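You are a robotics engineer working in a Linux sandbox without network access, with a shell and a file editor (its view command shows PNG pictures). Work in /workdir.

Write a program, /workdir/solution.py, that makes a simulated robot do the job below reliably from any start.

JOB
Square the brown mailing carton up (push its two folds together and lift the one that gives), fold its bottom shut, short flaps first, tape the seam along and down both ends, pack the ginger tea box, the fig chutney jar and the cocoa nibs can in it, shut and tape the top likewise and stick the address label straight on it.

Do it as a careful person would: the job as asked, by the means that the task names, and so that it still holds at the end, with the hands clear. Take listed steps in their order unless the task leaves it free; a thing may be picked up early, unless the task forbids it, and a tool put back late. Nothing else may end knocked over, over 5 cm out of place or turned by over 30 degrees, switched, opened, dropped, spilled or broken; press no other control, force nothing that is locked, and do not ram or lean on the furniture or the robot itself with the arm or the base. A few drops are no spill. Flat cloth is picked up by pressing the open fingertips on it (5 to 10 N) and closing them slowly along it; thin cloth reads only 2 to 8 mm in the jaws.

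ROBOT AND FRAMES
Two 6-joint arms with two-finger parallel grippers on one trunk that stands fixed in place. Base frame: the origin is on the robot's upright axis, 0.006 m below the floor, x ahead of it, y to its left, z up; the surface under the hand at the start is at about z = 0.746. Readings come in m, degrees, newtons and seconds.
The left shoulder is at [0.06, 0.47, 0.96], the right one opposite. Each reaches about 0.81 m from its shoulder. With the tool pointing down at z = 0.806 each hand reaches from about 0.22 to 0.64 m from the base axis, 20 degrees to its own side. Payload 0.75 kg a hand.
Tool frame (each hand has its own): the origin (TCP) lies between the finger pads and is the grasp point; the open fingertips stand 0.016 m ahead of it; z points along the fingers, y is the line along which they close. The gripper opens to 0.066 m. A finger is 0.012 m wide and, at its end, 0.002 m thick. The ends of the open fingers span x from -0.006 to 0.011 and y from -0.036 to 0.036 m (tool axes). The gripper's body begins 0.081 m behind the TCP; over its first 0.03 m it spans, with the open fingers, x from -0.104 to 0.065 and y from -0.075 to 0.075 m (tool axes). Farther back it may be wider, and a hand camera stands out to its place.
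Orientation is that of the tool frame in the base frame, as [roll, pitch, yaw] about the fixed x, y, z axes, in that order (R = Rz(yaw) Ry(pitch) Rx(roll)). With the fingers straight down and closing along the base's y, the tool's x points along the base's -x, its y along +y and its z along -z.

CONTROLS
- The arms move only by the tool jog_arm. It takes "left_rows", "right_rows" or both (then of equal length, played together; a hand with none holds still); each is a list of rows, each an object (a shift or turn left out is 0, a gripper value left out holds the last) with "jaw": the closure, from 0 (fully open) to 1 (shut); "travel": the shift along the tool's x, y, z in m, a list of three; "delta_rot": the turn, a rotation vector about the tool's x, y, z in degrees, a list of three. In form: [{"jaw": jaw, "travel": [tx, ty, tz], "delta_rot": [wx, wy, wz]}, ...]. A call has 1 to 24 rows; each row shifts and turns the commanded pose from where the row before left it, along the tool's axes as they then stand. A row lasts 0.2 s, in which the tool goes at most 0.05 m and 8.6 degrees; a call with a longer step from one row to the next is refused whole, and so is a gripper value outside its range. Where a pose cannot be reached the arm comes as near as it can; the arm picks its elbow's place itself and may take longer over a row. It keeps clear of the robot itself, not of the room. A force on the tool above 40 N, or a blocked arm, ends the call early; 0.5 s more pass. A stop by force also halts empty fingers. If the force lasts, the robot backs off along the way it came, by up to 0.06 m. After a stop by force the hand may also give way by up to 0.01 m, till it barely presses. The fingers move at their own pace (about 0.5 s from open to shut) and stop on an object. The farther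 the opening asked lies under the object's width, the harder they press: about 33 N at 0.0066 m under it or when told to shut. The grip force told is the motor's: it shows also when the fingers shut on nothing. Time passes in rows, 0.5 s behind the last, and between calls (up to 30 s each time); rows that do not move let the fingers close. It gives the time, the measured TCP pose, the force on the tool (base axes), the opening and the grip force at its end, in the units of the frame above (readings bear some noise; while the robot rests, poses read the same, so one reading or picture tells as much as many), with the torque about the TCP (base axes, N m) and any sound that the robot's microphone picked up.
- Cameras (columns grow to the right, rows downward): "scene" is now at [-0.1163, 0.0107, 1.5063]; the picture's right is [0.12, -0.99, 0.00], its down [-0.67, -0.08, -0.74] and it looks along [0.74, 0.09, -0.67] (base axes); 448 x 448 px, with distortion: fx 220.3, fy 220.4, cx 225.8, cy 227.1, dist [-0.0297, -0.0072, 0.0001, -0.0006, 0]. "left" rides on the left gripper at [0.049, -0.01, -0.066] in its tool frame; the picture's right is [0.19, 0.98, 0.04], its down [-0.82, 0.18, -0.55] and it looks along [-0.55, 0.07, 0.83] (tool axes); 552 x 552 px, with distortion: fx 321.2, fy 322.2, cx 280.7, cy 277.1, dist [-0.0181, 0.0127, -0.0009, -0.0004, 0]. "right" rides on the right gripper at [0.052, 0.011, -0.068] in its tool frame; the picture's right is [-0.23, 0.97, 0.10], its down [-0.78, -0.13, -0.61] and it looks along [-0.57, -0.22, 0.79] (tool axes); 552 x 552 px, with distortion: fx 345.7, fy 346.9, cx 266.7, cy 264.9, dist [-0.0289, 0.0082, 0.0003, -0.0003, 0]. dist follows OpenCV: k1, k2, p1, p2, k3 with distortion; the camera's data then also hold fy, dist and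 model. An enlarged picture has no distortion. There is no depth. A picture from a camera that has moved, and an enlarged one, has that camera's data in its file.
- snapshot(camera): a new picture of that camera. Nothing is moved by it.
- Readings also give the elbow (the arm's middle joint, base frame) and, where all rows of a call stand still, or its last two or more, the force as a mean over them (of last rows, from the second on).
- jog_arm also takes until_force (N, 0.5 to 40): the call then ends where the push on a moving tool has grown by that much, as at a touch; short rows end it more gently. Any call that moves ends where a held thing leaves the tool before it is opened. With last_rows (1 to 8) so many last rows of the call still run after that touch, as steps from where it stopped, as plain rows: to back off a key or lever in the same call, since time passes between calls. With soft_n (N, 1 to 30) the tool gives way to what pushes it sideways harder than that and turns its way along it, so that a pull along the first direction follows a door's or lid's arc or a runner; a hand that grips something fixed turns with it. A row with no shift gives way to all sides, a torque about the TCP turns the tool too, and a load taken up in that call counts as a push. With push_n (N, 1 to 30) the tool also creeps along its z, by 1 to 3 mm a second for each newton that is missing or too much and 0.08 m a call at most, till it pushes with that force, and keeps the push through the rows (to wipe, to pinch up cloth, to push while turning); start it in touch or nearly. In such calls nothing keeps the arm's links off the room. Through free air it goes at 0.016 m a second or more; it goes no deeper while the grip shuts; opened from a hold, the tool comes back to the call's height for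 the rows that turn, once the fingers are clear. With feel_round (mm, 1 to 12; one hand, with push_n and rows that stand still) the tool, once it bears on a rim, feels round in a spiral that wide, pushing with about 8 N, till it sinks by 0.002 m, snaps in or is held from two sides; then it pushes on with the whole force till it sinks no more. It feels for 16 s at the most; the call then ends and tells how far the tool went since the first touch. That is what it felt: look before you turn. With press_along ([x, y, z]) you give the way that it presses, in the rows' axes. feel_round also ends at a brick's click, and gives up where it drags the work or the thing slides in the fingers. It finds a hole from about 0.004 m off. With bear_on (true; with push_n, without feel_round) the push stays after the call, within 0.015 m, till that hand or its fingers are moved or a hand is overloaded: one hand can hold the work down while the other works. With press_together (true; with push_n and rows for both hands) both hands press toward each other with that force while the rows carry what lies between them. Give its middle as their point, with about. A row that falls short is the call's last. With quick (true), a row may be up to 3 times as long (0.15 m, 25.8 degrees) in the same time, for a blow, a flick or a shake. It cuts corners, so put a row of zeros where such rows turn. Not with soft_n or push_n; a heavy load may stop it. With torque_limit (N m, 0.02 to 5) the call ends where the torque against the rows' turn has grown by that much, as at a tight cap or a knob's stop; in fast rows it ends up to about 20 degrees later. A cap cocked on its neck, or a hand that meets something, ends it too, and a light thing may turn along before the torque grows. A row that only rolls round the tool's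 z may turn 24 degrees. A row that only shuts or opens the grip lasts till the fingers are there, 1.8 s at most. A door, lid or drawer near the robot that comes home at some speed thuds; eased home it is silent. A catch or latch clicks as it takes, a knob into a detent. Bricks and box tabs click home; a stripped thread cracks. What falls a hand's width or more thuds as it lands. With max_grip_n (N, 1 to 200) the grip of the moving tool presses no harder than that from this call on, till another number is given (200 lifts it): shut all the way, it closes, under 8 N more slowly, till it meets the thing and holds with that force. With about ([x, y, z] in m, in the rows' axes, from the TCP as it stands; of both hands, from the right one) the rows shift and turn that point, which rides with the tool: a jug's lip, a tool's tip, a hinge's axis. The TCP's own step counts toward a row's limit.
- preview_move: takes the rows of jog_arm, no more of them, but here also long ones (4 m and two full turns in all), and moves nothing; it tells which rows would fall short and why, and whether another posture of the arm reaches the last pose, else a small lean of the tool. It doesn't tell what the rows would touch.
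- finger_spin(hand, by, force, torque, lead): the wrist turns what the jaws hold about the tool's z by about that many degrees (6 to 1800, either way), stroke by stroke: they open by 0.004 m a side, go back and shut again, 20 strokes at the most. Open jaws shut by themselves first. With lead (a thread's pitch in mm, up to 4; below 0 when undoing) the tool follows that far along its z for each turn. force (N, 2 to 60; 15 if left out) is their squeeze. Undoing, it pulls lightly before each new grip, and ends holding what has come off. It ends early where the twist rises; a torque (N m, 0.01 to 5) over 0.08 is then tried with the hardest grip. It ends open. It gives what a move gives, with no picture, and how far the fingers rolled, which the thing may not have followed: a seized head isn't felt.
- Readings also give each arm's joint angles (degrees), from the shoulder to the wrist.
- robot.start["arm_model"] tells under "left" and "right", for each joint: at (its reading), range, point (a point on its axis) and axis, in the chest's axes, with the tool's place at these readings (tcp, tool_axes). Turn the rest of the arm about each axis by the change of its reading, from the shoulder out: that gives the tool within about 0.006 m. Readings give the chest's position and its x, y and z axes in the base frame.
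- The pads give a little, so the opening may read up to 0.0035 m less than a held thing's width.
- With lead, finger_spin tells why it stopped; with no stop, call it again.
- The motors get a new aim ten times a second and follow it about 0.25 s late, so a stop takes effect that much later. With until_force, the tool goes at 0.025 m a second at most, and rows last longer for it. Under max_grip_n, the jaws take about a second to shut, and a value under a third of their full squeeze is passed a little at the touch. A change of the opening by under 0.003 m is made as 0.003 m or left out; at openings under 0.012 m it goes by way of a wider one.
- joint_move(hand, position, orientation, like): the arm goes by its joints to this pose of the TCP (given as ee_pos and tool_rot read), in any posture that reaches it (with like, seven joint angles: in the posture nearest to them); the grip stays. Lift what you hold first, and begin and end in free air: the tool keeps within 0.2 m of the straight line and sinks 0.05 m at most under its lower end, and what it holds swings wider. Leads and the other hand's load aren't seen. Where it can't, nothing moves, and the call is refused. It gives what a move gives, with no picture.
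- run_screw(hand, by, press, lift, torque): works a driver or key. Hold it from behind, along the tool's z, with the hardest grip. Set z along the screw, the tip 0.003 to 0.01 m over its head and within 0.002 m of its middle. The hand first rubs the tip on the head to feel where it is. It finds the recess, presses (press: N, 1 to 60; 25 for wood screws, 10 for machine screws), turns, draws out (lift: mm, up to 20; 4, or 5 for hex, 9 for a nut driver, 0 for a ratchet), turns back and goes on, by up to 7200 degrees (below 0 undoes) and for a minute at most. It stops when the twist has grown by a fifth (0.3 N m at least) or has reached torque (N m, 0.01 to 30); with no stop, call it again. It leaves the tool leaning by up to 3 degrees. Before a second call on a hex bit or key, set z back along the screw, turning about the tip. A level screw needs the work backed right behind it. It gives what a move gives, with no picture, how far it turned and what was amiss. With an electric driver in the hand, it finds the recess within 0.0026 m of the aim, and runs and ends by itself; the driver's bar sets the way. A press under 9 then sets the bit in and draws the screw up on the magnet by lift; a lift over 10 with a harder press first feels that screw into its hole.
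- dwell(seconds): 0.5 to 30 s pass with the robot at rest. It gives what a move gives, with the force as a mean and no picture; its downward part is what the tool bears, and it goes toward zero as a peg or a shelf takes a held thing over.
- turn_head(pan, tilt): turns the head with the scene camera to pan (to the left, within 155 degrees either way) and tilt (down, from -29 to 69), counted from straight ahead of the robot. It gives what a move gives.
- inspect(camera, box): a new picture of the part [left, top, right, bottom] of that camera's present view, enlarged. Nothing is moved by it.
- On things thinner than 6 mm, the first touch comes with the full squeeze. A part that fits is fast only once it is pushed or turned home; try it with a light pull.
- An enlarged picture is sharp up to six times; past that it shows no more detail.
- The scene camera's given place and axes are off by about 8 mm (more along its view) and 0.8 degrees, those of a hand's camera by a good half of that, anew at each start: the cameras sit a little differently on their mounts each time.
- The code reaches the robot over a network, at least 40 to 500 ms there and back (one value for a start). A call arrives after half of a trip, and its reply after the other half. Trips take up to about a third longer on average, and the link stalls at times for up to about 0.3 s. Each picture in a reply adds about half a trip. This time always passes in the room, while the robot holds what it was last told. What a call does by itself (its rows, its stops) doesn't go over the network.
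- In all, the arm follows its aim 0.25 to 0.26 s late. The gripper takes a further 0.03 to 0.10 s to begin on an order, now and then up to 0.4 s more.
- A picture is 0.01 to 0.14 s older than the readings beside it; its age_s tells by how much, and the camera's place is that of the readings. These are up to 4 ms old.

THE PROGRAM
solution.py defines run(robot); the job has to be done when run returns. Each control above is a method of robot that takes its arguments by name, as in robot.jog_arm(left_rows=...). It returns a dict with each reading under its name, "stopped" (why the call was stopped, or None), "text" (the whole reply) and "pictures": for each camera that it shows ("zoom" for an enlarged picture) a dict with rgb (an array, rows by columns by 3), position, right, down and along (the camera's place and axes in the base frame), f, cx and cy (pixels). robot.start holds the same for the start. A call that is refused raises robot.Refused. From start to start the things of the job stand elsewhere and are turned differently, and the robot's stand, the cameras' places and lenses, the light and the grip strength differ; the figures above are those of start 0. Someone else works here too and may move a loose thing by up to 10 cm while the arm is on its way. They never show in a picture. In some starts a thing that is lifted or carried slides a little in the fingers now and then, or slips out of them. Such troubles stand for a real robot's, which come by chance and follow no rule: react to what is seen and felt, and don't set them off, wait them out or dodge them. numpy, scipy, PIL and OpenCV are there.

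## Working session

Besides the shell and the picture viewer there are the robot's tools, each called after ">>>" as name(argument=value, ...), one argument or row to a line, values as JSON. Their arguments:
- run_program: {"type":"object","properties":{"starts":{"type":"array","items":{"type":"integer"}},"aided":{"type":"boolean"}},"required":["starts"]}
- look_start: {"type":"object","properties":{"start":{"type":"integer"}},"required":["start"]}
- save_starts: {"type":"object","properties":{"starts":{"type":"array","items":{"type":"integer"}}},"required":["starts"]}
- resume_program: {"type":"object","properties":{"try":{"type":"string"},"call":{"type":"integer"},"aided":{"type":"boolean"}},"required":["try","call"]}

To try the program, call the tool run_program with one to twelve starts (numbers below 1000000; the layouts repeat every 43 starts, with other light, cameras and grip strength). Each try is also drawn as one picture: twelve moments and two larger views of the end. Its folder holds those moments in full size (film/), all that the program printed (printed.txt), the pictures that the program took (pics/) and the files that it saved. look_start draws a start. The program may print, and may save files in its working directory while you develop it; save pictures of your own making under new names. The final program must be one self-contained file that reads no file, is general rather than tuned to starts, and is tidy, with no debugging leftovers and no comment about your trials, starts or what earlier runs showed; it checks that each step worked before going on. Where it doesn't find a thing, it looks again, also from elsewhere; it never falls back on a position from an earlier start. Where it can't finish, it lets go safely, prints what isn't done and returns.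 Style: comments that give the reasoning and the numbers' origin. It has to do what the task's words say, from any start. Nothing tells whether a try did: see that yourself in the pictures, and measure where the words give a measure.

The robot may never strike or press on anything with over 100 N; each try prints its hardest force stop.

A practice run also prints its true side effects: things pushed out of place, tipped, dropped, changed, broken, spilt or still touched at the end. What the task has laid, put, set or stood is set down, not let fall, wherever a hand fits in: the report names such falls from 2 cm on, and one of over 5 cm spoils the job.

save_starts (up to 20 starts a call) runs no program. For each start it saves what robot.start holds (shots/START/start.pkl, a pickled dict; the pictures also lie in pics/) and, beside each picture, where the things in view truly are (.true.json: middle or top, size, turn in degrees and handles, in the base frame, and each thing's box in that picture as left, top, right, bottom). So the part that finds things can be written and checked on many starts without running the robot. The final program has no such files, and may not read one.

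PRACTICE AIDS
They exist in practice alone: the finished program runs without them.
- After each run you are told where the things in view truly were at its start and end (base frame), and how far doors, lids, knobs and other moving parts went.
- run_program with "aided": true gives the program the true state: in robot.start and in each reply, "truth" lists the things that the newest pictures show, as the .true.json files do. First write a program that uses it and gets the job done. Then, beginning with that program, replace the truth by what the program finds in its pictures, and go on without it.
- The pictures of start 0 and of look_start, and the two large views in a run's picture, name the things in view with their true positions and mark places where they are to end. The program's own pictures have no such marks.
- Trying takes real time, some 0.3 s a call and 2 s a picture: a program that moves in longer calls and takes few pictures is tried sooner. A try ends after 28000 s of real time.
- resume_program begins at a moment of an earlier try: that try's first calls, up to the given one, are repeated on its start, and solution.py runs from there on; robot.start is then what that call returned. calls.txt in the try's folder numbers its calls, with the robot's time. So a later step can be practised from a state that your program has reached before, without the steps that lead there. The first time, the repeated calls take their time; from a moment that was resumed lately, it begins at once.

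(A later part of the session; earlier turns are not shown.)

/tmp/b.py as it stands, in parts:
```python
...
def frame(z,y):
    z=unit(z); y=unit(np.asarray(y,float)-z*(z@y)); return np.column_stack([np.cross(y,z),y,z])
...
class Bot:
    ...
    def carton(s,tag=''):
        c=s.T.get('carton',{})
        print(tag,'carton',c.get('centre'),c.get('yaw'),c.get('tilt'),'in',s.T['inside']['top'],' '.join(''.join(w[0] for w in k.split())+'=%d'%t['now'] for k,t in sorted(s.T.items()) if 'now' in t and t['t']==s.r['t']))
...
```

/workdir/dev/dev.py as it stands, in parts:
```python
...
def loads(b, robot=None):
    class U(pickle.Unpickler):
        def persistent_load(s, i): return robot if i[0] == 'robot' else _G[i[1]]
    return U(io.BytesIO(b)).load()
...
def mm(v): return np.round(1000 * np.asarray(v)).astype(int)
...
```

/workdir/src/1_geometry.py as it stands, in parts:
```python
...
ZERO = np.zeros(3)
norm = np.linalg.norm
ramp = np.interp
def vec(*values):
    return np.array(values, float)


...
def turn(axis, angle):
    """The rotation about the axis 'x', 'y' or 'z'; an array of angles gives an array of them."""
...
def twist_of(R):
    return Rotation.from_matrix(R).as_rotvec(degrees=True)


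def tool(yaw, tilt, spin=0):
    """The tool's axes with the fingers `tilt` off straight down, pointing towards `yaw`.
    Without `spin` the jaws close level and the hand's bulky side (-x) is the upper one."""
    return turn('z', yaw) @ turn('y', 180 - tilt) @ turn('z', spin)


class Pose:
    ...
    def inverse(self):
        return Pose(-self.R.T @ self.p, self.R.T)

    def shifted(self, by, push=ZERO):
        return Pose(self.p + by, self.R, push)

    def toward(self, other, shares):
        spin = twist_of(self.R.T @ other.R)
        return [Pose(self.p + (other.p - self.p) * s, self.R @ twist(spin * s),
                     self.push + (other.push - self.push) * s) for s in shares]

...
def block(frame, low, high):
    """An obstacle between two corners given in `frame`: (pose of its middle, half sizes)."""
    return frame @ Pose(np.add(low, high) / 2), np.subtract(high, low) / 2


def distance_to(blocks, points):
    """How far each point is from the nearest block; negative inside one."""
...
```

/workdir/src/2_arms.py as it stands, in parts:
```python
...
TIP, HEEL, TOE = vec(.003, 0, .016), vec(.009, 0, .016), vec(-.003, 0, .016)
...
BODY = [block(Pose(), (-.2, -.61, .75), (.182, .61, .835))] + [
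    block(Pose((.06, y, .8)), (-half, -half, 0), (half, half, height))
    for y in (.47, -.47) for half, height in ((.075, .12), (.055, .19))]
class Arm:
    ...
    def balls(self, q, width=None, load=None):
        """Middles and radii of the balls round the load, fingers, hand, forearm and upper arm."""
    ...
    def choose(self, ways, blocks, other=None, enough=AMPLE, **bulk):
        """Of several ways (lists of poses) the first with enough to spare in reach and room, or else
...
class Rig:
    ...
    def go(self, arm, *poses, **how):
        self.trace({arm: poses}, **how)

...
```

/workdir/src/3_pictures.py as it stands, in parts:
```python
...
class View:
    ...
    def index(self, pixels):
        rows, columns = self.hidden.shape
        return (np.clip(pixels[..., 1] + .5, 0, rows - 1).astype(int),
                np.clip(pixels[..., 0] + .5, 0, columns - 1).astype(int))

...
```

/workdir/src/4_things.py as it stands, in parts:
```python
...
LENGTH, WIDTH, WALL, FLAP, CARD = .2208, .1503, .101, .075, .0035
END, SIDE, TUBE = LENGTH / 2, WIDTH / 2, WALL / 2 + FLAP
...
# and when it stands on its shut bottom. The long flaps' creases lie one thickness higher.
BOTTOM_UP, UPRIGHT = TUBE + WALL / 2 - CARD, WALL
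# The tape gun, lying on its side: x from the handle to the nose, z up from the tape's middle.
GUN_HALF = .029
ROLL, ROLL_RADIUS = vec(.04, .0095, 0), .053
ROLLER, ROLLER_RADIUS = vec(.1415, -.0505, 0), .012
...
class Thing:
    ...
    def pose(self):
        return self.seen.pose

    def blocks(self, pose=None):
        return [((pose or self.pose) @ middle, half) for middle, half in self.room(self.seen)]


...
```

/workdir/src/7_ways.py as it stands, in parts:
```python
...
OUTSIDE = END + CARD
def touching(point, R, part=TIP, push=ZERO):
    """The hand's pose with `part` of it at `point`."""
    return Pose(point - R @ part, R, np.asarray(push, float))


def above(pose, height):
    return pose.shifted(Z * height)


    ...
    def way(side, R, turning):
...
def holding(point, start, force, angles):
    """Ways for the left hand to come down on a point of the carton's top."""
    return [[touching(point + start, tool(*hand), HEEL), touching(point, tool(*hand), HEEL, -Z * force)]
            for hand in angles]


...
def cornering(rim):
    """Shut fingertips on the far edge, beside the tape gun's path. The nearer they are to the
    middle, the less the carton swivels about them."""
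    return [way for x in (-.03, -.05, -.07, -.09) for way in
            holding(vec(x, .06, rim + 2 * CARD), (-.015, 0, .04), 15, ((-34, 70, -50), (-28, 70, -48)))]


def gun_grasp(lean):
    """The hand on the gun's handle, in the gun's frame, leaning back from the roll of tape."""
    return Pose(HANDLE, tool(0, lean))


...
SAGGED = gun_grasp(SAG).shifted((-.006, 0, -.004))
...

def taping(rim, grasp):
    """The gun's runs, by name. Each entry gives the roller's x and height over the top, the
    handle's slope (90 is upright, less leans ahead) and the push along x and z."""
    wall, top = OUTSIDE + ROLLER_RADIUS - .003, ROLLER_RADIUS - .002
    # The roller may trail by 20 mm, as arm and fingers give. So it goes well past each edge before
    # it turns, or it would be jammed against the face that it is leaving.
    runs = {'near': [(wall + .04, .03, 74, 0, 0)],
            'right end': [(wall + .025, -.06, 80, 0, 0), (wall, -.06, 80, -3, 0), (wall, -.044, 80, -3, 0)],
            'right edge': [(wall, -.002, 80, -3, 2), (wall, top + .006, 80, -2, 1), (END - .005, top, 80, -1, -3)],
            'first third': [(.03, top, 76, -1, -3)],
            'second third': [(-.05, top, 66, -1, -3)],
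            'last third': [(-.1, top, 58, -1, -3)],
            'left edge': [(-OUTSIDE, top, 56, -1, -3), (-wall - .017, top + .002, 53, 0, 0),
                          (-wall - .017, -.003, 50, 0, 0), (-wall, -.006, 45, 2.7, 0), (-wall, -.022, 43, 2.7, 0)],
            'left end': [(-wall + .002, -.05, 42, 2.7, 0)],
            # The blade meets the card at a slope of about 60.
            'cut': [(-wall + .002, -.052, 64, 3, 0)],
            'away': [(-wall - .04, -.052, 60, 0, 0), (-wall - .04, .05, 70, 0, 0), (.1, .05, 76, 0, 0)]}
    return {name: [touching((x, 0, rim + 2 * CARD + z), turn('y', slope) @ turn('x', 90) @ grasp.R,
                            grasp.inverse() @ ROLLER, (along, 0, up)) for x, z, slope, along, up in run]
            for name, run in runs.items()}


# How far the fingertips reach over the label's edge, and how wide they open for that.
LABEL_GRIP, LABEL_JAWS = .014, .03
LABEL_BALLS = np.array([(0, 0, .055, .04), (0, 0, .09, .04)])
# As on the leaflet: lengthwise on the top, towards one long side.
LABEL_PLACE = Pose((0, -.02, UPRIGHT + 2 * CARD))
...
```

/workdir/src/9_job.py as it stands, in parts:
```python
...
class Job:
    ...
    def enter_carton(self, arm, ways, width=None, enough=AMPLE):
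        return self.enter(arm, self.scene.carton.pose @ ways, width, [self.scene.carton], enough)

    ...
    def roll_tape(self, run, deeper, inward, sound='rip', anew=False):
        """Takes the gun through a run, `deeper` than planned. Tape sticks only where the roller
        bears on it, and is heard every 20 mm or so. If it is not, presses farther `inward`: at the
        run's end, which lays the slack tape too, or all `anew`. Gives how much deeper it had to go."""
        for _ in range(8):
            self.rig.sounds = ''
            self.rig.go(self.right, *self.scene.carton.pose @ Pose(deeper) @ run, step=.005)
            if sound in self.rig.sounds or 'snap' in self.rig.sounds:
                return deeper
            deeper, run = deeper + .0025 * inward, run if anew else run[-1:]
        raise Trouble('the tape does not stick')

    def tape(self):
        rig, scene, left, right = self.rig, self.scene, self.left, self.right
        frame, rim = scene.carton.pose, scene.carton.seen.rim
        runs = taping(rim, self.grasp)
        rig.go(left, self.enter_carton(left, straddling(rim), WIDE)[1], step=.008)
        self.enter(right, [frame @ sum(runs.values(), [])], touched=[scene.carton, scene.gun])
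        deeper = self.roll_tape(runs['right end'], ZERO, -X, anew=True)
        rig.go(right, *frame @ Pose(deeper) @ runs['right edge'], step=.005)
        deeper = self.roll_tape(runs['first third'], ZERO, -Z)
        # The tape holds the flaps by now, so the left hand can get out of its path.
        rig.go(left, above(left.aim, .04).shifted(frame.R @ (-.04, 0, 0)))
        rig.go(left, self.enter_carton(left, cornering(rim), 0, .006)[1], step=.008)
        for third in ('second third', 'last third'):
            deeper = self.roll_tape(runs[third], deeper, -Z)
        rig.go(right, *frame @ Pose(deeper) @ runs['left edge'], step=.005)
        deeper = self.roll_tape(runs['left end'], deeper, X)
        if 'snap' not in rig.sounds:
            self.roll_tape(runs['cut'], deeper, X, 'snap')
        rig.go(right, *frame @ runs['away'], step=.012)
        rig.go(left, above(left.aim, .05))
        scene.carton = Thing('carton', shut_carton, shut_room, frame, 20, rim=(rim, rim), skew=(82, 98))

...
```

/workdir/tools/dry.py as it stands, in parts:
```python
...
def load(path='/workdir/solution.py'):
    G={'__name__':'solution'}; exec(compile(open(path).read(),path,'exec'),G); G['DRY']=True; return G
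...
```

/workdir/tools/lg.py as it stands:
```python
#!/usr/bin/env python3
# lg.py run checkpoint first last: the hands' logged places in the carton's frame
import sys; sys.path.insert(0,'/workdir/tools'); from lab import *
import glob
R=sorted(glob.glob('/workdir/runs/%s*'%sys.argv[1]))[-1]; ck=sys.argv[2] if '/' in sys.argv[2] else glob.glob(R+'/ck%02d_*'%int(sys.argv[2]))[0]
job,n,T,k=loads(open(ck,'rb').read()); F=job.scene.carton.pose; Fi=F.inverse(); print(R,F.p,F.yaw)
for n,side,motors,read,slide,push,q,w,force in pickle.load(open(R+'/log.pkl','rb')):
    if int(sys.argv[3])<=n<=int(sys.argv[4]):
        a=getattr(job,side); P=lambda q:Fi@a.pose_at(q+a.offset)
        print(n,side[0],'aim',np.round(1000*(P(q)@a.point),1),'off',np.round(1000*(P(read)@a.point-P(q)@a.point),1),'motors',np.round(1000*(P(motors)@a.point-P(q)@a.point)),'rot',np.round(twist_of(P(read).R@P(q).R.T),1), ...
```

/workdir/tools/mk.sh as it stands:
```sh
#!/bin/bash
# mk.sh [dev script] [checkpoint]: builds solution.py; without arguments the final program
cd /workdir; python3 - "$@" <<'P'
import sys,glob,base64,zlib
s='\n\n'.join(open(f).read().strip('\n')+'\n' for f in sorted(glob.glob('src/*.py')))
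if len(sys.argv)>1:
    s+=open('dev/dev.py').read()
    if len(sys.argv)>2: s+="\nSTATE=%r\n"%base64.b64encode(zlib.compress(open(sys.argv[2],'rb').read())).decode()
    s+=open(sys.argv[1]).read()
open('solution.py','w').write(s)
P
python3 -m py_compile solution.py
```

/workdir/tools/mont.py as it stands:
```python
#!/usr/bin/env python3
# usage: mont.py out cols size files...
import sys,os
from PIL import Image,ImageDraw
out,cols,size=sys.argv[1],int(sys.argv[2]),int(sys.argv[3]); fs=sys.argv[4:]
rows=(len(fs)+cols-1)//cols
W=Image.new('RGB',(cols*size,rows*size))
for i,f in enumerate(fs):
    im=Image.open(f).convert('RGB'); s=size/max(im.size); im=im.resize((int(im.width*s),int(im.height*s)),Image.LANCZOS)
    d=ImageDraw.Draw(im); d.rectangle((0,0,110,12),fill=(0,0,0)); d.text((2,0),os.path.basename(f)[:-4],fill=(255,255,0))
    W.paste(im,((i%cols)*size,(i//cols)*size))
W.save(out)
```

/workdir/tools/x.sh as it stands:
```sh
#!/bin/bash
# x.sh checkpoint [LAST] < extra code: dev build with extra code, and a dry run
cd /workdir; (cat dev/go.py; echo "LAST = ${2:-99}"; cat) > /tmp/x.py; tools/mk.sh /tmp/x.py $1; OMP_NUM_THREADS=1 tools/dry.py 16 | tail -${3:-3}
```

View /tmp/a.png

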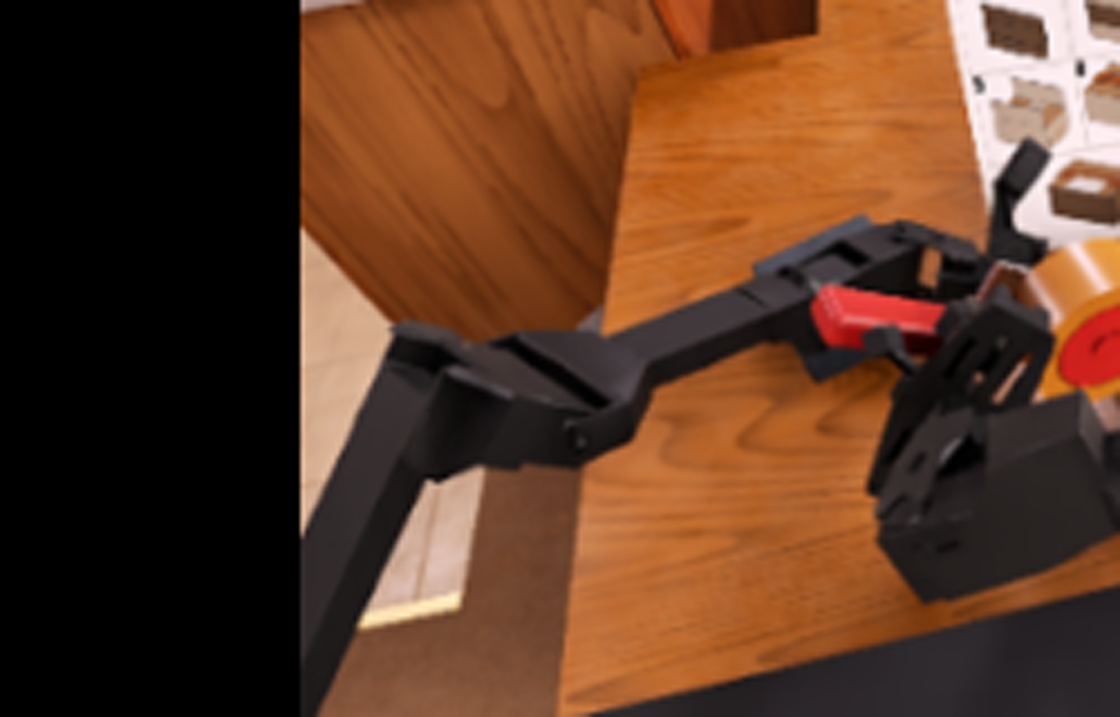

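```bash
cd /workdir; cat > /tmp/a.py <<'E'
import sys; sys.path.insert(0,'/workdir/tools'); from lab import *
import glob
for R,c,ns in (('073',17,(290,292,293,300)),('070',16,(289,291,292,293))):
    R=glob.glob('runs/%s*'%R)[0]; job,n,T,k=loads(open(glob.glob(R+'/ck%d_*'%c)[0],'rb').read()); F=job.scene.carton.pose; Fi=F.inverse()
    print('grasp',mm(job.grasp.p),mm(SAGGED.p), twist_of(SAGGED.R.T@job.grasp.R))
    for n,side,motors,read,slide,push,q,w,force in pickle.load(open(R+'/log.pkl','rb')):
        a=getattr(job,side); a.q=read+a.offset; a.read=read
        if n in ns:
            job.left.width=0
            m,r=a.balls(a.q); m2,r2=job.left.balls(job.left.q); d=norm(m[0][:,None]-m2[0],axis=-1)-r[:,None]-r2; i,j=np.unravel_index(d.argmin(),d.shape)
            G=a.pose@job.grasp.inverse()
            dc=distance_to([block(F,(-END,-SIDE,0),(END,SIDE,.108))],m[0])-r; dc[:11]=1; db=distance_to(BODY,m[0])-r; db[-1]=1
            print(n,'arm gap',mm(d.min()),i,j,len(r),len(r2),'carton',mm(dc.min()),dc.argmin(),'body',mm(db.min()),db.argmin(),'roller',mm(Fi@(G@ROLLER)),'roll',mm(Fi@(G@ROLL)),'tcp',mm(Fi@a.pose.p), 'dq',np.round(read-q,1))
            if n==300: print('true centre in gun',mm(G.inverse()@vec(0.301, -0.031, 0.979)))
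E
python3 /tmp/a.py
```

```text
grasp [-48 -17 -10] [-48 -17 -10] [ 0.    -0.359 -0.   ]
290 arm gap 28 8 8 38 27 carton 170 25 body 87 36 roller [-103   -3  115] roll [-104   -3  233] tcp [-173    6  294] dq [ 0.3 -0.5  1.   0.2  0.6  1.1]
292 arm gap 13 8 8 38 27 carton 169 25 body 77 36 roller [-120    1  108] roll [-157   -3  220] tcp [-241    3  258] dq [ 1.1 -1.5  0.5 -2.  -0.8 -2.3]
293 arm gap 9 3 8 38 27 carton 161 25 body 77 36 roller [-125    9  103] roll [-165    1  214] tcp [-250    2  249] dq [ 1.8 -3.   0.2 -4.  -0.4 -4.6]
300 arm gap 10 8 8 38 27 carton 159 25 body 79 36 roller [-118    9  108] roll [-152   -1  220] tcp [-236    0  260] dq [ 2.2 -4.3 -0.1 -3.9 -0.5 -2.6]
true centre in gun [-3  0  7]
grasp [-48 -17 -10] [-48 -17 -10] [0. 0. 0.]
289 arm gap 27 8 8 38 27 carton 172 25 body 87 36 roller [-104   -1  119] roll [-106   -2  236] tcp [-174    7  298] dq [ 0.3 -0.7  0.7  0.   0.8  0.4]
291 arm gap 19 8 8 38 27 carton 161 25 body 77 36 roller [-128   -8   85] roll [-160   -9  199] tcp [-242    1  240] dq [ 1.  -0.6  0.9  0.2 -0.2  1.2]
292 arm gap 18 5 8 38 27 carton 144 25 body 77 25 roller [-127   -7   59] roll [-161   -8  172] tcp [-243    1  213] dq [ 1.  -0.9  1.   0.1  0.   1.3]
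293 arm gap 20 7 8 38 27 carton 131 25 body 86 36 roller [-129   -8   60] roll [-118   -9  177] tcp [-181    0  245] dq [ 1.5 -0.7  0.4  0.  -0.3  0.3]
```

```bash
cd /workdir; tools/mont.py /tmp/m.png 3 520 runs/070_start16/s309_rightend.jpg runs/070_start16/s310_box.jpg runs/070_start16/s311_leaf.jpg; sed -n 1,5p runs/073_start16/calls.txt | cut -c1-200; tail -3 runs/073_start16/calls.txt | cut -c1-300
```

```text
1 0.9 s joint_move
2 3.8 s jog_arm
3 4.8 s joint_move
4 9.3 s jog_arm
5 10.9 s turn_head
298 902.5 s jog_arm
299 903.4 s jog_arm
300 904.4 s jog_arm
```

View /tmp/m.png

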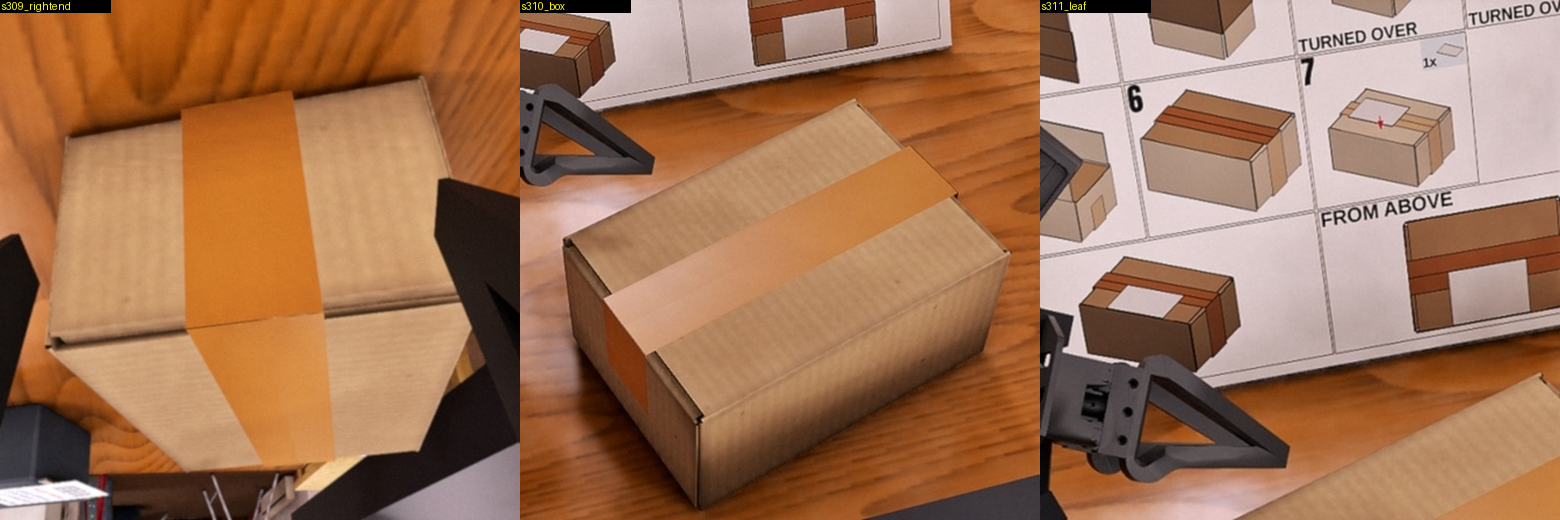

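```bash
cd /workdir; cat > /tmp/a.py <<'E'
import sys; sys.path.insert(0,'/workdir/tools'); from lab import *
import glob
job,n,T,k=loads(open(glob.glob('runs/073*/ck17_*')[0],'rb').read()); F=job.scene.carton.pose; Fi=F.inverse(); L,Rr=job.left,job.right
for rim in (UPRIGHT,BOTTOM_UP):
    runs=taping(rim,SAGGED); way=F@sum([runs[k] for k in list(runs)[3:]],[]); way=[p for a,b in zip(way,way[1:]) for p in a.toward(b,(0,.5))]
    c=Rr.choose([way],BODY); m,r=Rr.balls(c.path); M=m.reshape(-1,3); RR=np.tile(r,len(m))
    def ev(x,y,yaw,tilt,spin,w):
        R=tool(yaw,tilt,spin); part=min((HEEL+Y*s*w/2 for s in(1,-1)),key=lambda p:(R@p)[2])
        P=F@touching((x,y,rim+2*CARD),R,part); c=L.choose([[P]],BODY+job.scene.blocks(job.scene.carton),width=w)
        m2,r2=L.balls(c.path,w); d=norm(M[:,None]-m2[0],axis=-1)-RR[:,None]-r2; i,j=np.unravel_index(d.argmin(),d.shape)
        return d.min(),c.margin,i%len(r),j
    print(rim,'now',ev(-.07,.06,-28,70,-48,0),ev(-.07,.06,-34,70,-50,0))
    for w in (0,.066):
      for x in (-.03,-.05,-.07,-.09):
        res=[(ev(x,.06,yaw,tilt,spin,w),yaw,tilt,spin) for yaw in range(-50,-5,6) for tilt in (50,60,70,78) for spin in (-70,-60,-50,-40,-25,25,50)]
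        res=[r_ for r_ in res if r_[0][1]>.012]; res.sort(key=lambda r:-r[0][0])
        print(w,x,[(mm(a[0]),mm(a[1]),a[2],a[3],*b) for a,*b in res[:3]])
E
python3 /tmp/a.py | sed 's/np.int64//g'
```

```text
0.101 now (np.float64(0.007995052341237024), np.float64(0.013676972262910652), (8), (8)) (np.float64(0.01823180253459834), np.float64(0.002539650512471553), (8), (8))
0 -0.03 [((-6), (14), (9), (13), -14, 70, -60), ((-8), (15), (3), (13), -14, 60, -60), ((-9), (14), (9), (13), -14, 70, -70)]
0 -0.05 [((5), (16), (4), (8), -20, 70, -60), ((1), (15), (8), (13), -20, 70, -70), ((0), (17), (8), (8), -20, 60, -60)]
0 -0.07 [((13), (16), (6), (8), -26, 70, -60), ((12), (16), (8), (13), -26, 70, -70), ((8), (19), (10), (13), -20, 78, -60)]
0 -0.09 [((25), (15), (8), (13), -32, 70, -70), ((23), (18), (10), (13), -26, 78, -70), ((22), (15), (8), (8), -32, 70, -60)]
0.066 -0.03 [((-7), (15), (9), (8), -8, 78, 25), ((-10), (17), (3), (8), -8, 70, 25), ((-12), (14), (5), (14), -8, 60, 25)]
0.066 -0.05 [((4), (16), (8), (8), -14, 78, 25), ((0), (19), (8), (8), -14, 70, 25), ((-3), (12), (8), (13), -26, 78, -70)]
0.066 -0.07 [((14), (16), (9), (7), -20, 78, 25), ((10), (19), (8), (14), -20, 70, 25), ((4), (20), (8), (8), -14, 78, 25)]
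0.066 -0.09 [((21), (15), (8), (7), -26, 78, 25), ((18), (19), (8), (7), -26, 70, 25), ((14), (20), (8), (7), -20, 78, 25)]
0.1725 now (np.float64(0.007995052341237107), 0.02, (8), (8)) (np.float64(0.018231802534598048), np.float64(0.010898070204061083), (8), (8))
0 -0.03 [((5), (19), (9), (13), -20, 78, -60), ((5), (17), (9), (13), -20, 70, -60), ((2), (19), (9), (13), -20, 78, -70)]
0 -0.05 [((18), (19), (3), (8), -26, 78, -60), ((16), (18), (10), (13), -26, 78, -70), ((14), (14), (10), (8), -32, 78, 25)]
0 -0.07 [((27), (18), (8), (8), -32, 78, -60), ((27), (17), (10), (13), -32, 78, -70), ((22), (16), (8), (13), -32, 70, -70)]
0 -0.09 [((33), (15), (10), (4), -38, 78, -70), ((32), (14), (10), (4), -38, 70, -70), ((32), (15), (10), (4), -38, 78, -60)]
0.066 -0.03 [((4), (20), (9), (8), -14, 78, 25), ((0), (14), (3), (8), -14, 70, 25), ((-6), (15), (5), (7), -26, 78, -60)]
0.066 -0.05 [((14), (20), (8), (8), -20, 78, 25), ((10), (16), (3), (14), -20, 70, 25), ((4), (20), (8), (8), -14, 78, 25)]
0.066 -0.07 [((21), (20), (9), (7), -26, 78, 25), ((18), (16), (8), (7), -26, 70, 25), ((14), (20), (9), (7), -20, 78, 25)]
0.066 -0.09 [((24), (20), (10), (4), -32, 78, 25), ((24), (14), (10), (4), -32, 70, 25), ((21), (20), (8), (7), -26, 78, 25)]
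```

```bash
cd /workdir; python3 - <<'E'
s=open('/tmp/a.py').read()
s=s[:s.index("    print(rim,'now'")]+"""
    for h in ((-34,74,-64),(-34,72,-66),(-32,76,-65),(-30,78,-65)):
        print(rim,h,[tuple(int(v) for v in mm(ev(x,.061,*h,0)[:2])) for x in (-.04,-.06,-.075,-.09)])
"""
open('/tmp/b.py','w').write(s)
E
python3 /tmp/b.py; cat study/plan.py; cat tools/ed.py
```

```text
0.101 (-34, 74, -64) [(29, -31), (31, -8), (31, 2), (31, 9)]
0.101 (-34, 72, -66) [(28, -29), (29, -7), (31, 3), (31, 10)]
0.101 (-32, 76, -65) [(27, -22), (28, -4), (30, 4), (31, 11)]
0.101 (-30, 78, -65) [(24, -14), (25, -1), (26, 6), (29, 12)]
0.1725 (-34, 74, -64) [(30, -17), (31, 4), (31, 17), (31, 20)]
0.1725 (-34, 72, -66) [(28, -16), (29, 3), (31, 15), (31, 20)]
0.1725 (-32, 76, -65) [(27, -6), (28, 12), (30, 20), (31, 20)]
0.1725 (-30, 78, -65) [(24, 2), (25, 16), (26, 20), (29, 20)]
exec(open('/workdir/tools/lab.py').read())
def f(p): return '(%.3f %.3f %.0f)'%(*p.p[:2],p.yaw)
for st in sys.argv[1:] or ALL:
    sc=loads(open(f'/tmp/scene{st}.pkl','rb').read()); o=f'{st:>3} {f(sc.carton.pose)}'
    for fn in(opening_spot,working_spot):
        t=time.time()
        try: b=fn(sc); o+=f' | {f(b.pose)} {b.margin:.3f} {[g.name[:3] for g in sc.goods+[sc.gun] if in_way(g,b.balls)]}'
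        except Trouble as e: o+=' | none'
        o+=' %.0fs'%(time.time()-t)
    print(o,flush=True)
"""sub(old, new): replace once in whichever src/dev file holds it"""
import glob
def sub(old,new):
    hits=[f for f in glob.glob('/workdir/src/*.py')+['/workdir/dev/go.py','/workdir/dev/dev.py'] if old in open(f).read()]
    assert len(hits)==1 and open(hits[0]).read().count(old)==1,(hits,old)
    s=open(hits[0]).read(); open(hits[0],'w').write(s.replace(old,new))
def cut(start,end,new):
    """replace from `start` up to (not including) `end`"""
    hits=[f for f in glob.glob('/workdir/src/*.py')+['/workdir/dev/go.py'] if start in open(f).read()]
    assert len(hits)==1 and open(hits[0]).read().count(start)==1,(hits,start)
    s=open(hits[0]).read(); a=s.index(start); b=s.index(end,a+len(start)) if end else len(s); open(hits[0],'w').write(s[:a]+new+s[b:])
```

```bash
cd /workdir; cp /tmp/x.py /tmp/x_old.py; python3 - <<'E'
import sys; sys.path.insert(0,'tools'); from ed import *
cut("    return [way for x in (-.03, -.05","\n\n\ndef gun_grasp","""    return [holding(vec(x, .061, rim + 2 * CARD), (-.015, 0, .04), 15, [(-32, 76, -65)])[0]
            for x in (-.045, -.06, -.075, -.09)]""")
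sub("""        if 'snap' not in rig.sounds:
            self.roll_tape(runs['cut'], deeper, X, 'snap')""","""        if not rig.sounds.endswith('snap'):
            self.roll_tape(runs['cut'], deeper, X, 'snap')""")
sub("        for _ in range(8):\n            self.rig.sounds","        for _ in range(5):\n            self.rig.sounds")
E
sed -n '/^def extra/,$p' /tmp/x_old.py > /tmp/lab_extra.py; tools/x.sh runs/073_start16/ck17_276.pkl 19 < /tmp/lab_extra.py
```

```text
335 label [-292  258   75] yaw -59 tilt 0 [74 76] in hand [-273  187  -89] tips [-115  -18  196] [  5 -18 117]
337 label [-292  258   75] yaw -59 tilt 0 [74 76] in hand [-273  187  -89] tips [-115  -18  196] [118 -18 203]
== dry 16: 61 calls, 11 pics, sim 188 s, cpu 2 s
```

>>> resume_program(
  try="073_start16",
  call=276,
  aided=true,
)

```text
start 16: the program ran to its end; ended at 898 s after 20 calls; force stops 0; side effects: parcel gun is still touched; parcel front top is still touched; picture: runs/074_start16/film.png
truly, at the start (base frame, m): brown mailing carton middle [0.44, -0.133, 0.739], turned -101.0 degrees; ginger tea box middle [0.271, 0.129, 0.766], turned -34.0 degrees; brown mailing carton inside top [0.396, -0.124, 0.815], turned -101.0 degrees; fig chutney jar middle [0.41, 0.119, 0.77], turned -80.0 degrees; cocoa nibs can middle [0.339, 0.207, 0.77], turned -114.0 degrees; address label middle [0.537, 0.135, 0.812], turned -70.0 degrees; brown mailing carton front bottom flap middle [0.352, -0.116, 0.739], turned to 0.0 degrees (shut 90.0, open 0.0); brown mailing carton back bottom flap middle [0.324, -0.263, 0.748], turned to 0.0 degrees (shut 90.0, open 0.0); brown mailing carton back wall middle [0.412, -0.28, 0.748], turned to 178.0 degrees (shut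 90.0, open 0.0); brown mailing carton left bottom flap middle [0.363, -0.082, 0.745], turned to 0.0 degrees (shut 90.0, open 0.0); brown mailing carton left wall middle [0.446, -0.098, 0.745], turned to 2.0 degrees (shut 90.0, open 0.0); brown mailing carton front top flap middle [0.527, -0.149, 0.739], turned to 0.0 degrees (shut 90.0, open 0.0); brown mailing carton back top flap middle [0.499, -0.296, 0.748], turned to 0.0 degrees (shut 90.0, open 0.0); brown mailing carton left top flap middle [0.53, -0.114, 0.745], turned to 0.0 degrees (shut 90.0, open 0.0); label feeder middle [0.561, 0.144, 0.774], turned -70.0 degrees; carton leaflet middle [0.695, -0.222, 0.87], turned -92.0 degrees
truly, at the end (base frame, m): brown mailing carton middle [0.437, -0.202, 0.789], turned -77.0 degrees; ginger tea box middle [0.375, -0.244, 0.772], turned 6.0 degrees; red tape gun middle [0.302, -0.029, 0.973], turned -76.0 degrees; brown mailing carton left top flap middle [0.345, -0.148, 0.836], turned to 89.9 degrees (shut 90.0, open 0.0); brown mailing carton left wall middle [0.336, -0.111, 0.789], turned to 89.9 degrees (shut 90.0, open 0.0); brown mailing carton front top flap middle [0.4, -0.211, 0.84], turned to 90.2 degrees (shut 90.0, open 0.0); brown mailing carton left bottom flap middle [0.345, -0.148, 0.742], turned to 89.7 degrees (shut 90.0, open 0.0); brown mailing carton back top flap middle [0.325, -0.229, 0.84], turned to 90.2 degrees (shut 90.0, open 0.0); brown mailing carton back wall middle [0.287, -0.238, 0.789], turned to 90.2 degrees (shut 90.0, open 0.0); brown mailing carton right top flap middle [0.379, -0.292, 0.836], turned to 89.9 degrees (shut 90.0, open 0.0); brown mailing carton right wall middle [0.388, -0.329, 0.789], turned to 89.8 degrees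 (shut 90.0, open 0.0); label feeder middle [0.561, 0.144, 0.774], turned -70.0 degrees; carton leaflet middle [0.695, -0.222, 0.87], turned -92.0 degrees
truly, parts that move: brown mailing carton front bottom flap turns from 90 (shut) to 0 (open) degrees: 0 at the start, 0 to 0 on the way, 0 at the end; brown mailing carton back bottom flap turns from 90 (shut) to 0 (open) degrees: 0 at the start, 0 to 90.1 on the way, 90 at the end; brown mailing carton back wall turns from 90 (shut) to 0 (open) degrees: 178 at the start, 90.1 to 178 on the way, 90.2 at the end; brown mailing carton left bottom flap turns from 90 (shut) to 0 (open) degrees: 0 at the start, 0 to 89.7 on the way, 89.7 at the end; brown mailing carton left wall turns from 90 (shut) to 0 (open) degrees: 2 at the start, 2 to 89.9 on the way, 89.9 at the end; brown mailing carton front top flap turns from 90 (shut) to 0 (open) degrees: 0 at the start, 0 to 90.3 on the way, 90.2 at the end; brown mailing carton back top flap turns from 90 (shut) to 0 (open) degrees: 0 at the start, 0 to 90.3 on the way, 90.2 at the end; brown mailing carton left top flap turns from 90 (shut) to 0 (open) degrees: 0 at the start, 0 to 90 on the way, 89.9 at the end
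== 17 tape n=276 t=836
  276 enter left 0.020 #1 [ -57.   40.   68.  116.  -33. -102.]
  278 enter right 0.020 #0 [ 32. -26. 131. 133. -33.  40.]
   TXT 281 heard: rip
   TXT 284 heard: snap, rip, rip
  285 enter left 0.011 #3 [ -42.   55.   63.   92.  -62. -130.]
   TXT 287 heard: rip
   TXT 288 heard: rip
   TXT 289 heard: snap, rip
TROUBLE the tape does not stick [('tape', 1670), ('roll_tape', 1653)]
```

```bash
cd /workdir; tools/lg.py 074 runs/073_start16/ck17_276.pkl 276 300; cat > /tmp/a2.py <<'E'
import sys; sys.path.insert(0,'/workdir/tools'); from lab import *
import glob
job,n,T,k=loads(open('runs/073_start16/ck17_276.pkl','rb').read()); F=job.scene.carton.pose; Fi=F.inverse()
for n,side,motors,read,slide,push,q,w,force in pickle.load(open('runs/074_start16/log.pkl','rb')):
    a=getattr(job,side); a.q=read+a.offset; a.read=read
    if side=='right':
        job.left.width=0
        m,r=a.balls(a.q); m2,r2=job.left.balls(job.left.q); d=norm(m[0][:,None]-m2[0],axis=-1)-r[:,None]-r2; i,j=np.unravel_index(d.argmin(),d.shape)
        G=a.pose@job.grasp.inverse()
        print(n,'arm gap',mm(d.min()),i,j,'roller',mm(Fi@(G@ROLLER)),'roll',mm(Fi@(G@ROLL)),'tcp',mm(Fi@a.pose.p), 'dq',np.round(read-q,1))
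print('true centre in gun',mm(G.inverse()@vec(0.302, -0.029, 0.973)), 'wall',mm(Fi@vec(0.336, -0.111, 0.789)))
E
python3 /tmp/a2.py
```

```text
/workdir/runs/074_start16 [ 0.3594 -0.2118  0.7373] -75.6766510928852
277 l aim [-57.1  -0.8 203.2] off [ 1.3 -2.3  0.1] motors [2. 3. 9.] rot [ 0.1 -0.2  0.3] push [0. 0. 0.] felt [13.8  5.8 -1.5]
278 l aim [-57.1  -0.8 113.2] off [-4.7  0.8 -3.6] motors [ -9.   2. -28.] rot [0.1 0.6 0.7] push [  0.   0. -12.] felt [  6.4   1.4 -16.4]
280 r aim [162.9   0.  138. ] off [-0.   1.4  0.9] motors [1. 3. 4.] rot [0.3 0.2 0.6] push [0. 0. 0.] felt [-0.4 -1.5 -0.4]
282 r aim [122.9  -0.   64. ] off [-5.7 -0.2 -3. ] motors [-20.  14.  19.] rot [-0.3  1.1  0.3] push [-3. -0.  0.] felt [-4.4 -2.1 12.1]
283 r aim [105.4   0.  118. ] off [-4.8  0.9  0.1] motors [-6.  7.  7.] rot [0.4 1.1 0.1] push [-1. -0. -3.] felt [-5.1  4.6  3.4]
284 r aim [ 30.   0. 118.] off [-3.5 -0.1 -0.8] motors [-8.  6.  7.] rot [0.1 0.6 0.1] push [-1. -0. -3.] felt [-8.1  6.1  4.4]
285 l aim [-97.1  -0.8 153.2] off [-0.2 -1.2 -0.2] motors [ 2.  2. 30.] rot [ 0.2 -0.   0.2] push [0. 0. 0.] felt [-13.2  -3.9   4.4]
286 l aim [-101.6   65.3  150.5] off [ 1.4 -5.5 -1.6] motors [ 0. -3.  3.] rot [ 0.4  0.2 -0. ] push [0. 0. 0.] felt [-1.3 -0.7 -3.1]
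287 l aim [-86.6  65.3 110.5] off [ 0.5  2.4 -1.1] motors [ -3.   1. -31.] rot [0.5 0.5 1. ] push [  0.   0. -15.] felt [ 19.2   7.7 -20. ]
288 r aim [-50.   0. 118.] off [-4.7 -3.3 -2.7] motors [-10.   3.   5.] rot [-0.2  1.   0.3] push [-1. -0. -3.] felt [-11.4   6.3   4.2]
289 r aim [-100.    0.  118.] off [-3.2 -3.2 -3.6] motors [-10.   2.   5.] rot [-0.1  0.7  0.4] push [-1. -0. -3.] felt [-14.5   5.5   3.4]
291 r aim [-122.9   -0.    86. ] off [ 8.6 -0.4 20.6] motors [11.  1. 18.] rot [ 0.3 -3.   1.4] push [2.7 0.  0. ] felt [-11.    6.8  -4.8]
292 r aim [-120.9   -0.    58. ] off [ 1.   7.3 39.4] motors [13.  1. 15.] rot [ 2.  -3.5  3.8] push [2.7 0.  0. ] felt [ 17.6  -2.  -19.6]
293 r aim [-118.4   -0.    58. ] off [-2.   6.7 40.5] motors [ 9.  4. 33.] rot [ 2.1 -2.3  3.5] push [2.7 0.  0. ] felt [ 27.4  -5.9 -12.8]
294 r aim [-115.9   -0.    58. ] off [-4.2  6.7 41.1] motors [10.  5. 33.] rot [ 2.3 -1.7  3.6] push [2.7 0.  0. ] felt [ 25.8  -4.5 -13.1]
295 r aim [-113.4    0.    58. ] off [-6.4  6.7 40.7] motors [10.  5. 32.] rot [ 2.6 -1.4  3.4] push [2.7 0.  0. ] felt [ 29.7  -6.  -14.1]
296 r aim [-110.9   -0.    58. ] off [-7.4  6.9 42.7] motors [10.  5. 32.] rot [ 2.9 -1.1  3.5] push [2.7 0.  0. ] felt [ 31.1  -5.  -15.2]
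280 arm gap 181 19 14 roller [163   1 139] roll [193   1 253] tcp [143  10 330] dq [-0.6 -0.3  0.1  1.   1.  -1.4]
282 arm gap 143 19 14 roller [117   0  61] roll [161   1 171] tcp [121  10 253] dq [-0.3  0.4  0.1  0.1  1.3  0.5]
283 arm gap 133 10 0 roller [101   1 118] roll [144   0 228] tcp [105   9 310] dq [-0.2 -0.3  0.4  0.3  1.   0.6]
284 arm gap 59 10 0 roller [ 27   0 117] roll [ 61   0 230] tcp [ 15   9 309] dq [ 0.1 -0.   0.2 -0.1  0.4  0.6]
288 arm gap 48 10 4 roller [-55  -3 115] roll [-39  -3 232] tcp [-98   7 303] dq [ 0.2 -0.5  0.7  0.3  0.8  0.8]
289 arm gap 41 10 5 roller [-103   -3  114] roll [-105   -3  232] tcp [-173    6  294] dq [ 0.3 -0.4  1.   0.2  0.7  1. ]
291 arm gap 35 8 8 roller [-114    0  107] roll [-154   -2  218] tcp [-238    6  254] dq [ 0.7 -1.1  0.4 -1.6 -1.1 -3.3]
292 arm gap 30 8 8 roller [-120    7   97] roll [-162    1  207] tcp [-247    4  242] dq [ 1.5 -2.3  0.2 -3.6 -0.7 -4.8]
293 arm gap 31 8 8 roller [-120    7   98] roll [-160    0  209] tcp [-245    3  245] dq [ 1.5 -2.8  0.1 -3.2 -0.7 -4.2]
294 arm gap 31 8 8 roller [-120    7   99] roll [-159    0  210] tcp [-243    3  247] dq [ 1.6 -3.2  0.3 -3.2 -0.4 -3.8]
295 arm gap 32 8 8 roller [-120    7   99] roll [-158   -1  210] tcp [-242    2  247] dq [ 1.7 -2.9 -0.3 -3.2 -0.7 -3.6]
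296 arm gap 32 8 8 roller [-118    7  101] roll [-155   -1  212] tcp [-240    2  250] dq [ 1.8 -3.3 -0.  -3.4 -0.7 -3.2]
true centre in gun [-3  4  6] wall [-103    2   52]
```

```bash
cd /workdir; python3 - <<'E'
import sys; sys.path.insert(0,'tools'); from ed import *
sub("BOTTOM_UP, UPRIGHT = TUBE + WALL / 2 - CARD, WALL\n","BOTTOM_UP, UPRIGHT = TUBE + WALL / 2 - CARD, WALL - CARD\n")
cut("def taping(rim, grasp):","\n\n\n# How far the fingertips reach",'''def taping(rim, grasp):
    """The gun's runs, by name. Each entry gives the roller's x and height over the top, the
    handle's slope (90 is upright, less leans ahead) and the push along x and z."""
    wall, top = OUTSIDE + ROLLER_RADIUS - .003, ROLLER_RADIUS - .003
    seam = [(x, top, ramp(x, (-.1, .03, .1), (58, 76, 80)), -1, -3) for x in np.linspace(.07, -.105, 6)]
    # The roller may trail by 20 mm, as arm and fingers give. So it goes well past each edge before
    # it turns, or it would be jammed against the face that it is leaving.
    runs = {'near': [(wall + .04, .03, 74, 0, 0)],
            'right end': [(wall + .025, -.058, 80, 0, 0), (wall, -.058, 80, -3, 0), (wall, -.042, 80, -3, 0)],
            'right edge': [(wall, -.002, 80, -3, 2), (wall, top + .007, 80, -2, 1), (END - .005, top, 80, -1, -3)],
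            'right seam': seam[:2], 'left seam': seam[2:],
            'left edge': [(-OUTSIDE, top, 56, -1, -3), (-wall - .02, top + .003, 53, 0, 0),
                          (-wall - .02, -.016, 47, 0, 0), (-wall, -.019, 44, 2.7, 0)],
            'left end': [(-wall + .002, -.028, 43, 2.7, 0), (-wall + .002, -.052, 42, 2.7, 0)],
            # The blade meets the card at a slope of about 60.
            'cut': [(-wall + .002, -.054, 64, 3, 0)],
            'away': [(-wall - .04, -.052, 60, 0, 0), (-wall - .04, .05, 70, 0, 0), (.1, .05, 76, 0, 0)]}
    return {name: [touching((x, 0, rim + 2 * CARD + z), turn('y', slope) @ turn('x', 90) @ grasp.R,
                            grasp.inverse() @ ROLLER, (along, 0, up)) for x, z, slope, along, up in run]
            for name, run in runs.items()}''')
cut("        deeper = self.roll_tape(runs['first third']","        if not rig.sounds.endswith","""        deeper = ZERO
        for pose in runs['right seam']:
            deeper = self.roll_tape([pose], deeper, -Z)
        # The tape holds the flaps by now, so the left hand can get out of its path.
        rig.go(left, above(left.aim, .04).shifted(frame.R @ (-.04, 0, 0)))
        rig.go(left, self.enter_carton(left, cornering(rim), 0, .006)[1], step=.008)
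        for pose in runs['left seam']:
            deeper = self.roll_tape([pose], deeper, -Z)
        rig.go(right, *frame @ runs['left edge'], step=.005)
        deeper = ZERO
        for pose in runs['left end']:
            deeper = self.roll_tape([pose], deeper, X)
""")
E
(echo "_t = Job.tape
def _tape(s):
    s.scene.carton.seen.rim = UPRIGHT; _t(s)
Job.tape = _tape"; cat /tmp/lab_extra.py) | tools/x.sh runs/073_start16/ck17_276.pkl 19
```

```text
338 label [-292  258   75] yaw -59 tilt 0 [74 76] in hand [-273  183  -91] tips [-115  -18  193] [  5 -18 114]
340 label [-292  258   75] yaw -59 tilt 0 [74 76] in hand [-273  183  -91] tips [-115  -18  193] [118 -18 200]
== dry 16: 64 calls, 11 pics, sim 192 s, cpu 2 s
```

```bash
cd /workdir; python3 - <<'E'
import sys; sys.path.insert(0,'tools'); from ed import *
cut("            'left edge': [(-OUTSIDE","            # The blade meets","""            'left edge': [(-OUTSIDE, top, 56, -1, -3), (-wall - .02, top + .003, 53, 0, 0), (-wall - .02, -.016, 47, 0, 0)],
            'left wall': [(-wall, -.019, 44, 2.7, 0), (-wall + .002, -.028, 43, 2.7, 0)],
            'left end': [(-wall + .002, -.052, 42, 2.7, 0)],
""")
sub("""        deeper = ZERO
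        for pose in runs['left end']:
            deeper = self.roll_tape([pose], deeper, X)
""","""        deeper = self.roll_tape(runs['left wall'], ZERO, X)
        deeper = self.roll_tape(runs['left end'], deeper, X)
""")
E
(echo "_t = Job.tape
def _tape(s):
    s.scene.carton.seen.rim = UPRIGHT; _t(s)
Job.tape = _tape"; cat /tmp/lab_extra.py) | tools/x.sh runs/073_start16/ck17_276.pkl 19
```

```text
338 label [-292  258   75] yaw -59 tilt 0 [74 76] in hand [-273  183  -91] tips [-115  -18  193] [  5 -18 114]
340 label [-292  258   75] yaw -59 tilt 0 [74 76] in hand [-273  183  -91] tips [-115  -18  193] [118 -18 200]
== dry 16: 64 calls, 11 pics, sim 192 s, cpu 2 s
```

>>> resume_program(
  try="073_start16",
  call=276,
  aided=true,
)

```text
start 16: the program ran to its end; ended at 903 s after 24 calls; force stops 0; side effects: parcel gun is still touched; parcel front top is still touched; picture: runs/075_start16/film.png
truly, at the start (base frame, m): brown mailing carton middle [0.44, -0.133, 0.739], turned -101.0 degrees; ginger tea box middle [0.271, 0.129, 0.766], turned -34.0 degrees; brown mailing carton inside top [0.396, -0.124, 0.815], turned -101.0 degrees; fig chutney jar middle [0.41, 0.119, 0.77], turned -80.0 degrees; cocoa nibs can middle [0.339, 0.207, 0.77], turned -114.0 degrees; address label middle [0.537, 0.135, 0.812], turned -70.0 degrees; brown mailing carton front bottom flap middle [0.352, -0.116, 0.739], turned to 0.0 degrees (shut 90.0, open 0.0); brown mailing carton back bottom flap middle [0.324, -0.263, 0.748], turned to 0.0 degrees (shut 90.0, open 0.0); brown mailing carton back wall middle [0.412, -0.28, 0.748], turned to 178.0 degrees (shut 90.0, open 0.0); brown mailing carton left bottom flap middle [0.363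, -0.082, 0.745], turned to 0.0 degrees (shut 90.0, open 0.0); brown mailing carton left wall middle [0.446, -0.098, 0.745], turned to 2.0 degrees (shut 90.0, open 0.0); brown mailing carton front top flap middle [0.527, -0.149, 0.739], turned to 0.0 degrees (shut 90.0, open 0.0); brown mailing carton back top flap middle [0.499, -0.296, 0.748], turned to 0.0 degrees (shut 90.0, open 0.0); brown mailing carton left top flap middle [0.53, -0.114, 0.745], turned to 0.0 degrees (shut 90.0, open 0.0); label feeder middle [0.561, 0.144, 0.774], turned -70.0 degrees; carton leaflet middle [0.695, -0.222, 0.87], turned -92.0 degrees
truly, at the end (base frame, m): brown mailing carton middle [0.438, -0.204, 0.789], turned -76.0 degrees; ginger tea box middle [0.376, -0.245, 0.772], turned 6.0 degrees; red tape gun middle [0.299, -0.04, 0.943], turned -78.0 degrees; brown mailing carton left top flap middle [0.346, -0.15, 0.836], turned to 90.0 degrees (shut 90.0, open 0.0); brown mailing carton left wall middle [0.337, -0.113, 0.789], turned to 89.9 degrees (shut 90.0, open 0.0); brown mailing carton front top flap middle [0.401, -0.212, 0.84], turned to 90.3 degrees (shut 90.0, open 0.0); brown mailing carton left bottom flap middle [0.346, -0.15, 0.742], turned to 89.7 degrees (shut 90.0, open 0.0); brown mailing carton back top flap middle [0.325, -0.231, 0.84], turned to 90.3 degrees (shut 90.0, open 0.0); brown mailing carton back wall middle [0.288, -0.24, 0.789], turned to 90.1 degrees (shut 90.0, open 0.0); brown mailing carton right top flap middle [0.38, -0.293, 0.836], turned to 90.0 degrees (shut 90.0, open 0.0); brown mailing carton right wall middle [0.389, -0.33, 0.789], turned to 89.9 degrees (shut 90.0, open 0.0); label feeder middle [0.561, 0.144, 0.774], turned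 -70.0 degrees; carton leaflet middle [0.695, -0.222, 0.87], turned -92.0 degrees
truly, parts that move: brown mailing carton front bottom flap turns from 90 (shut) to 0 (open) degrees: 0 at the start, 0 to 0 on the way, 0 at the end; brown mailing carton back bottom flap turns from 90 (shut) to 0 (open) degrees: 0 at the start, 0 to 0 on the way, 0 at the end; brown mailing carton back wall turns from 90 (shut) to 0 (open) degrees: 178 at the start, 90.1 to 178 on the way, 90.1 at the end; brown mailing carton left bottom flap turns from 90 (shut) to 0 (open) degrees: 0 at the start, 0 to 89.7 on the way, 89.7 at the end; brown mailing carton left wall turns from 90 (shut) to 0 (open) degrees: 2 at the start, 2 to 89.9 on the way, 89.9 at the end; brown mailing carton front top flap turns from 90 (shut) to 0 (open) degrees: 0 at the start, 0 to 90.3 on the way, 90.3 at the end; brown mailing carton back top flap turns from 90 (shut) to 0 (open) degrees: 0 at the start, 0 to 90.3 on the way, 90.3 at the end; brown mailing carton left top flap turns from 90 (shut) to 0 (open) degrees: 0 at the start, 0 to 90 on the way, 90 at the end
== 17 tape n=276 t=836
  276 enter left 0.020 #1 [ -57.   41.   69.  116.  -32. -101.]
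  278 enter right 0.020 #0 [ 32. -26. 131. 132. -32.  41.]
   TXT 283 heard: rip, snap, rip
   TXT 284 heard: rip, rip
   TXT 286 heard: rip
   TXT 287 heard: rip
  288 enter left 0.010 #3 [ -42.   55.   63.   91.  -62. -130.]
   TXT 290 heard: rip
   TXT 291 heard: rip, rip
   TXT 292 heard: rip, rip
   TXT 293 heard: rip, rip
   TXT 294 heard: rip
TROUBLE the tape does not stick [('_tape', 1871), ('tape', 1671), ('roll_tape', 1652)]
```

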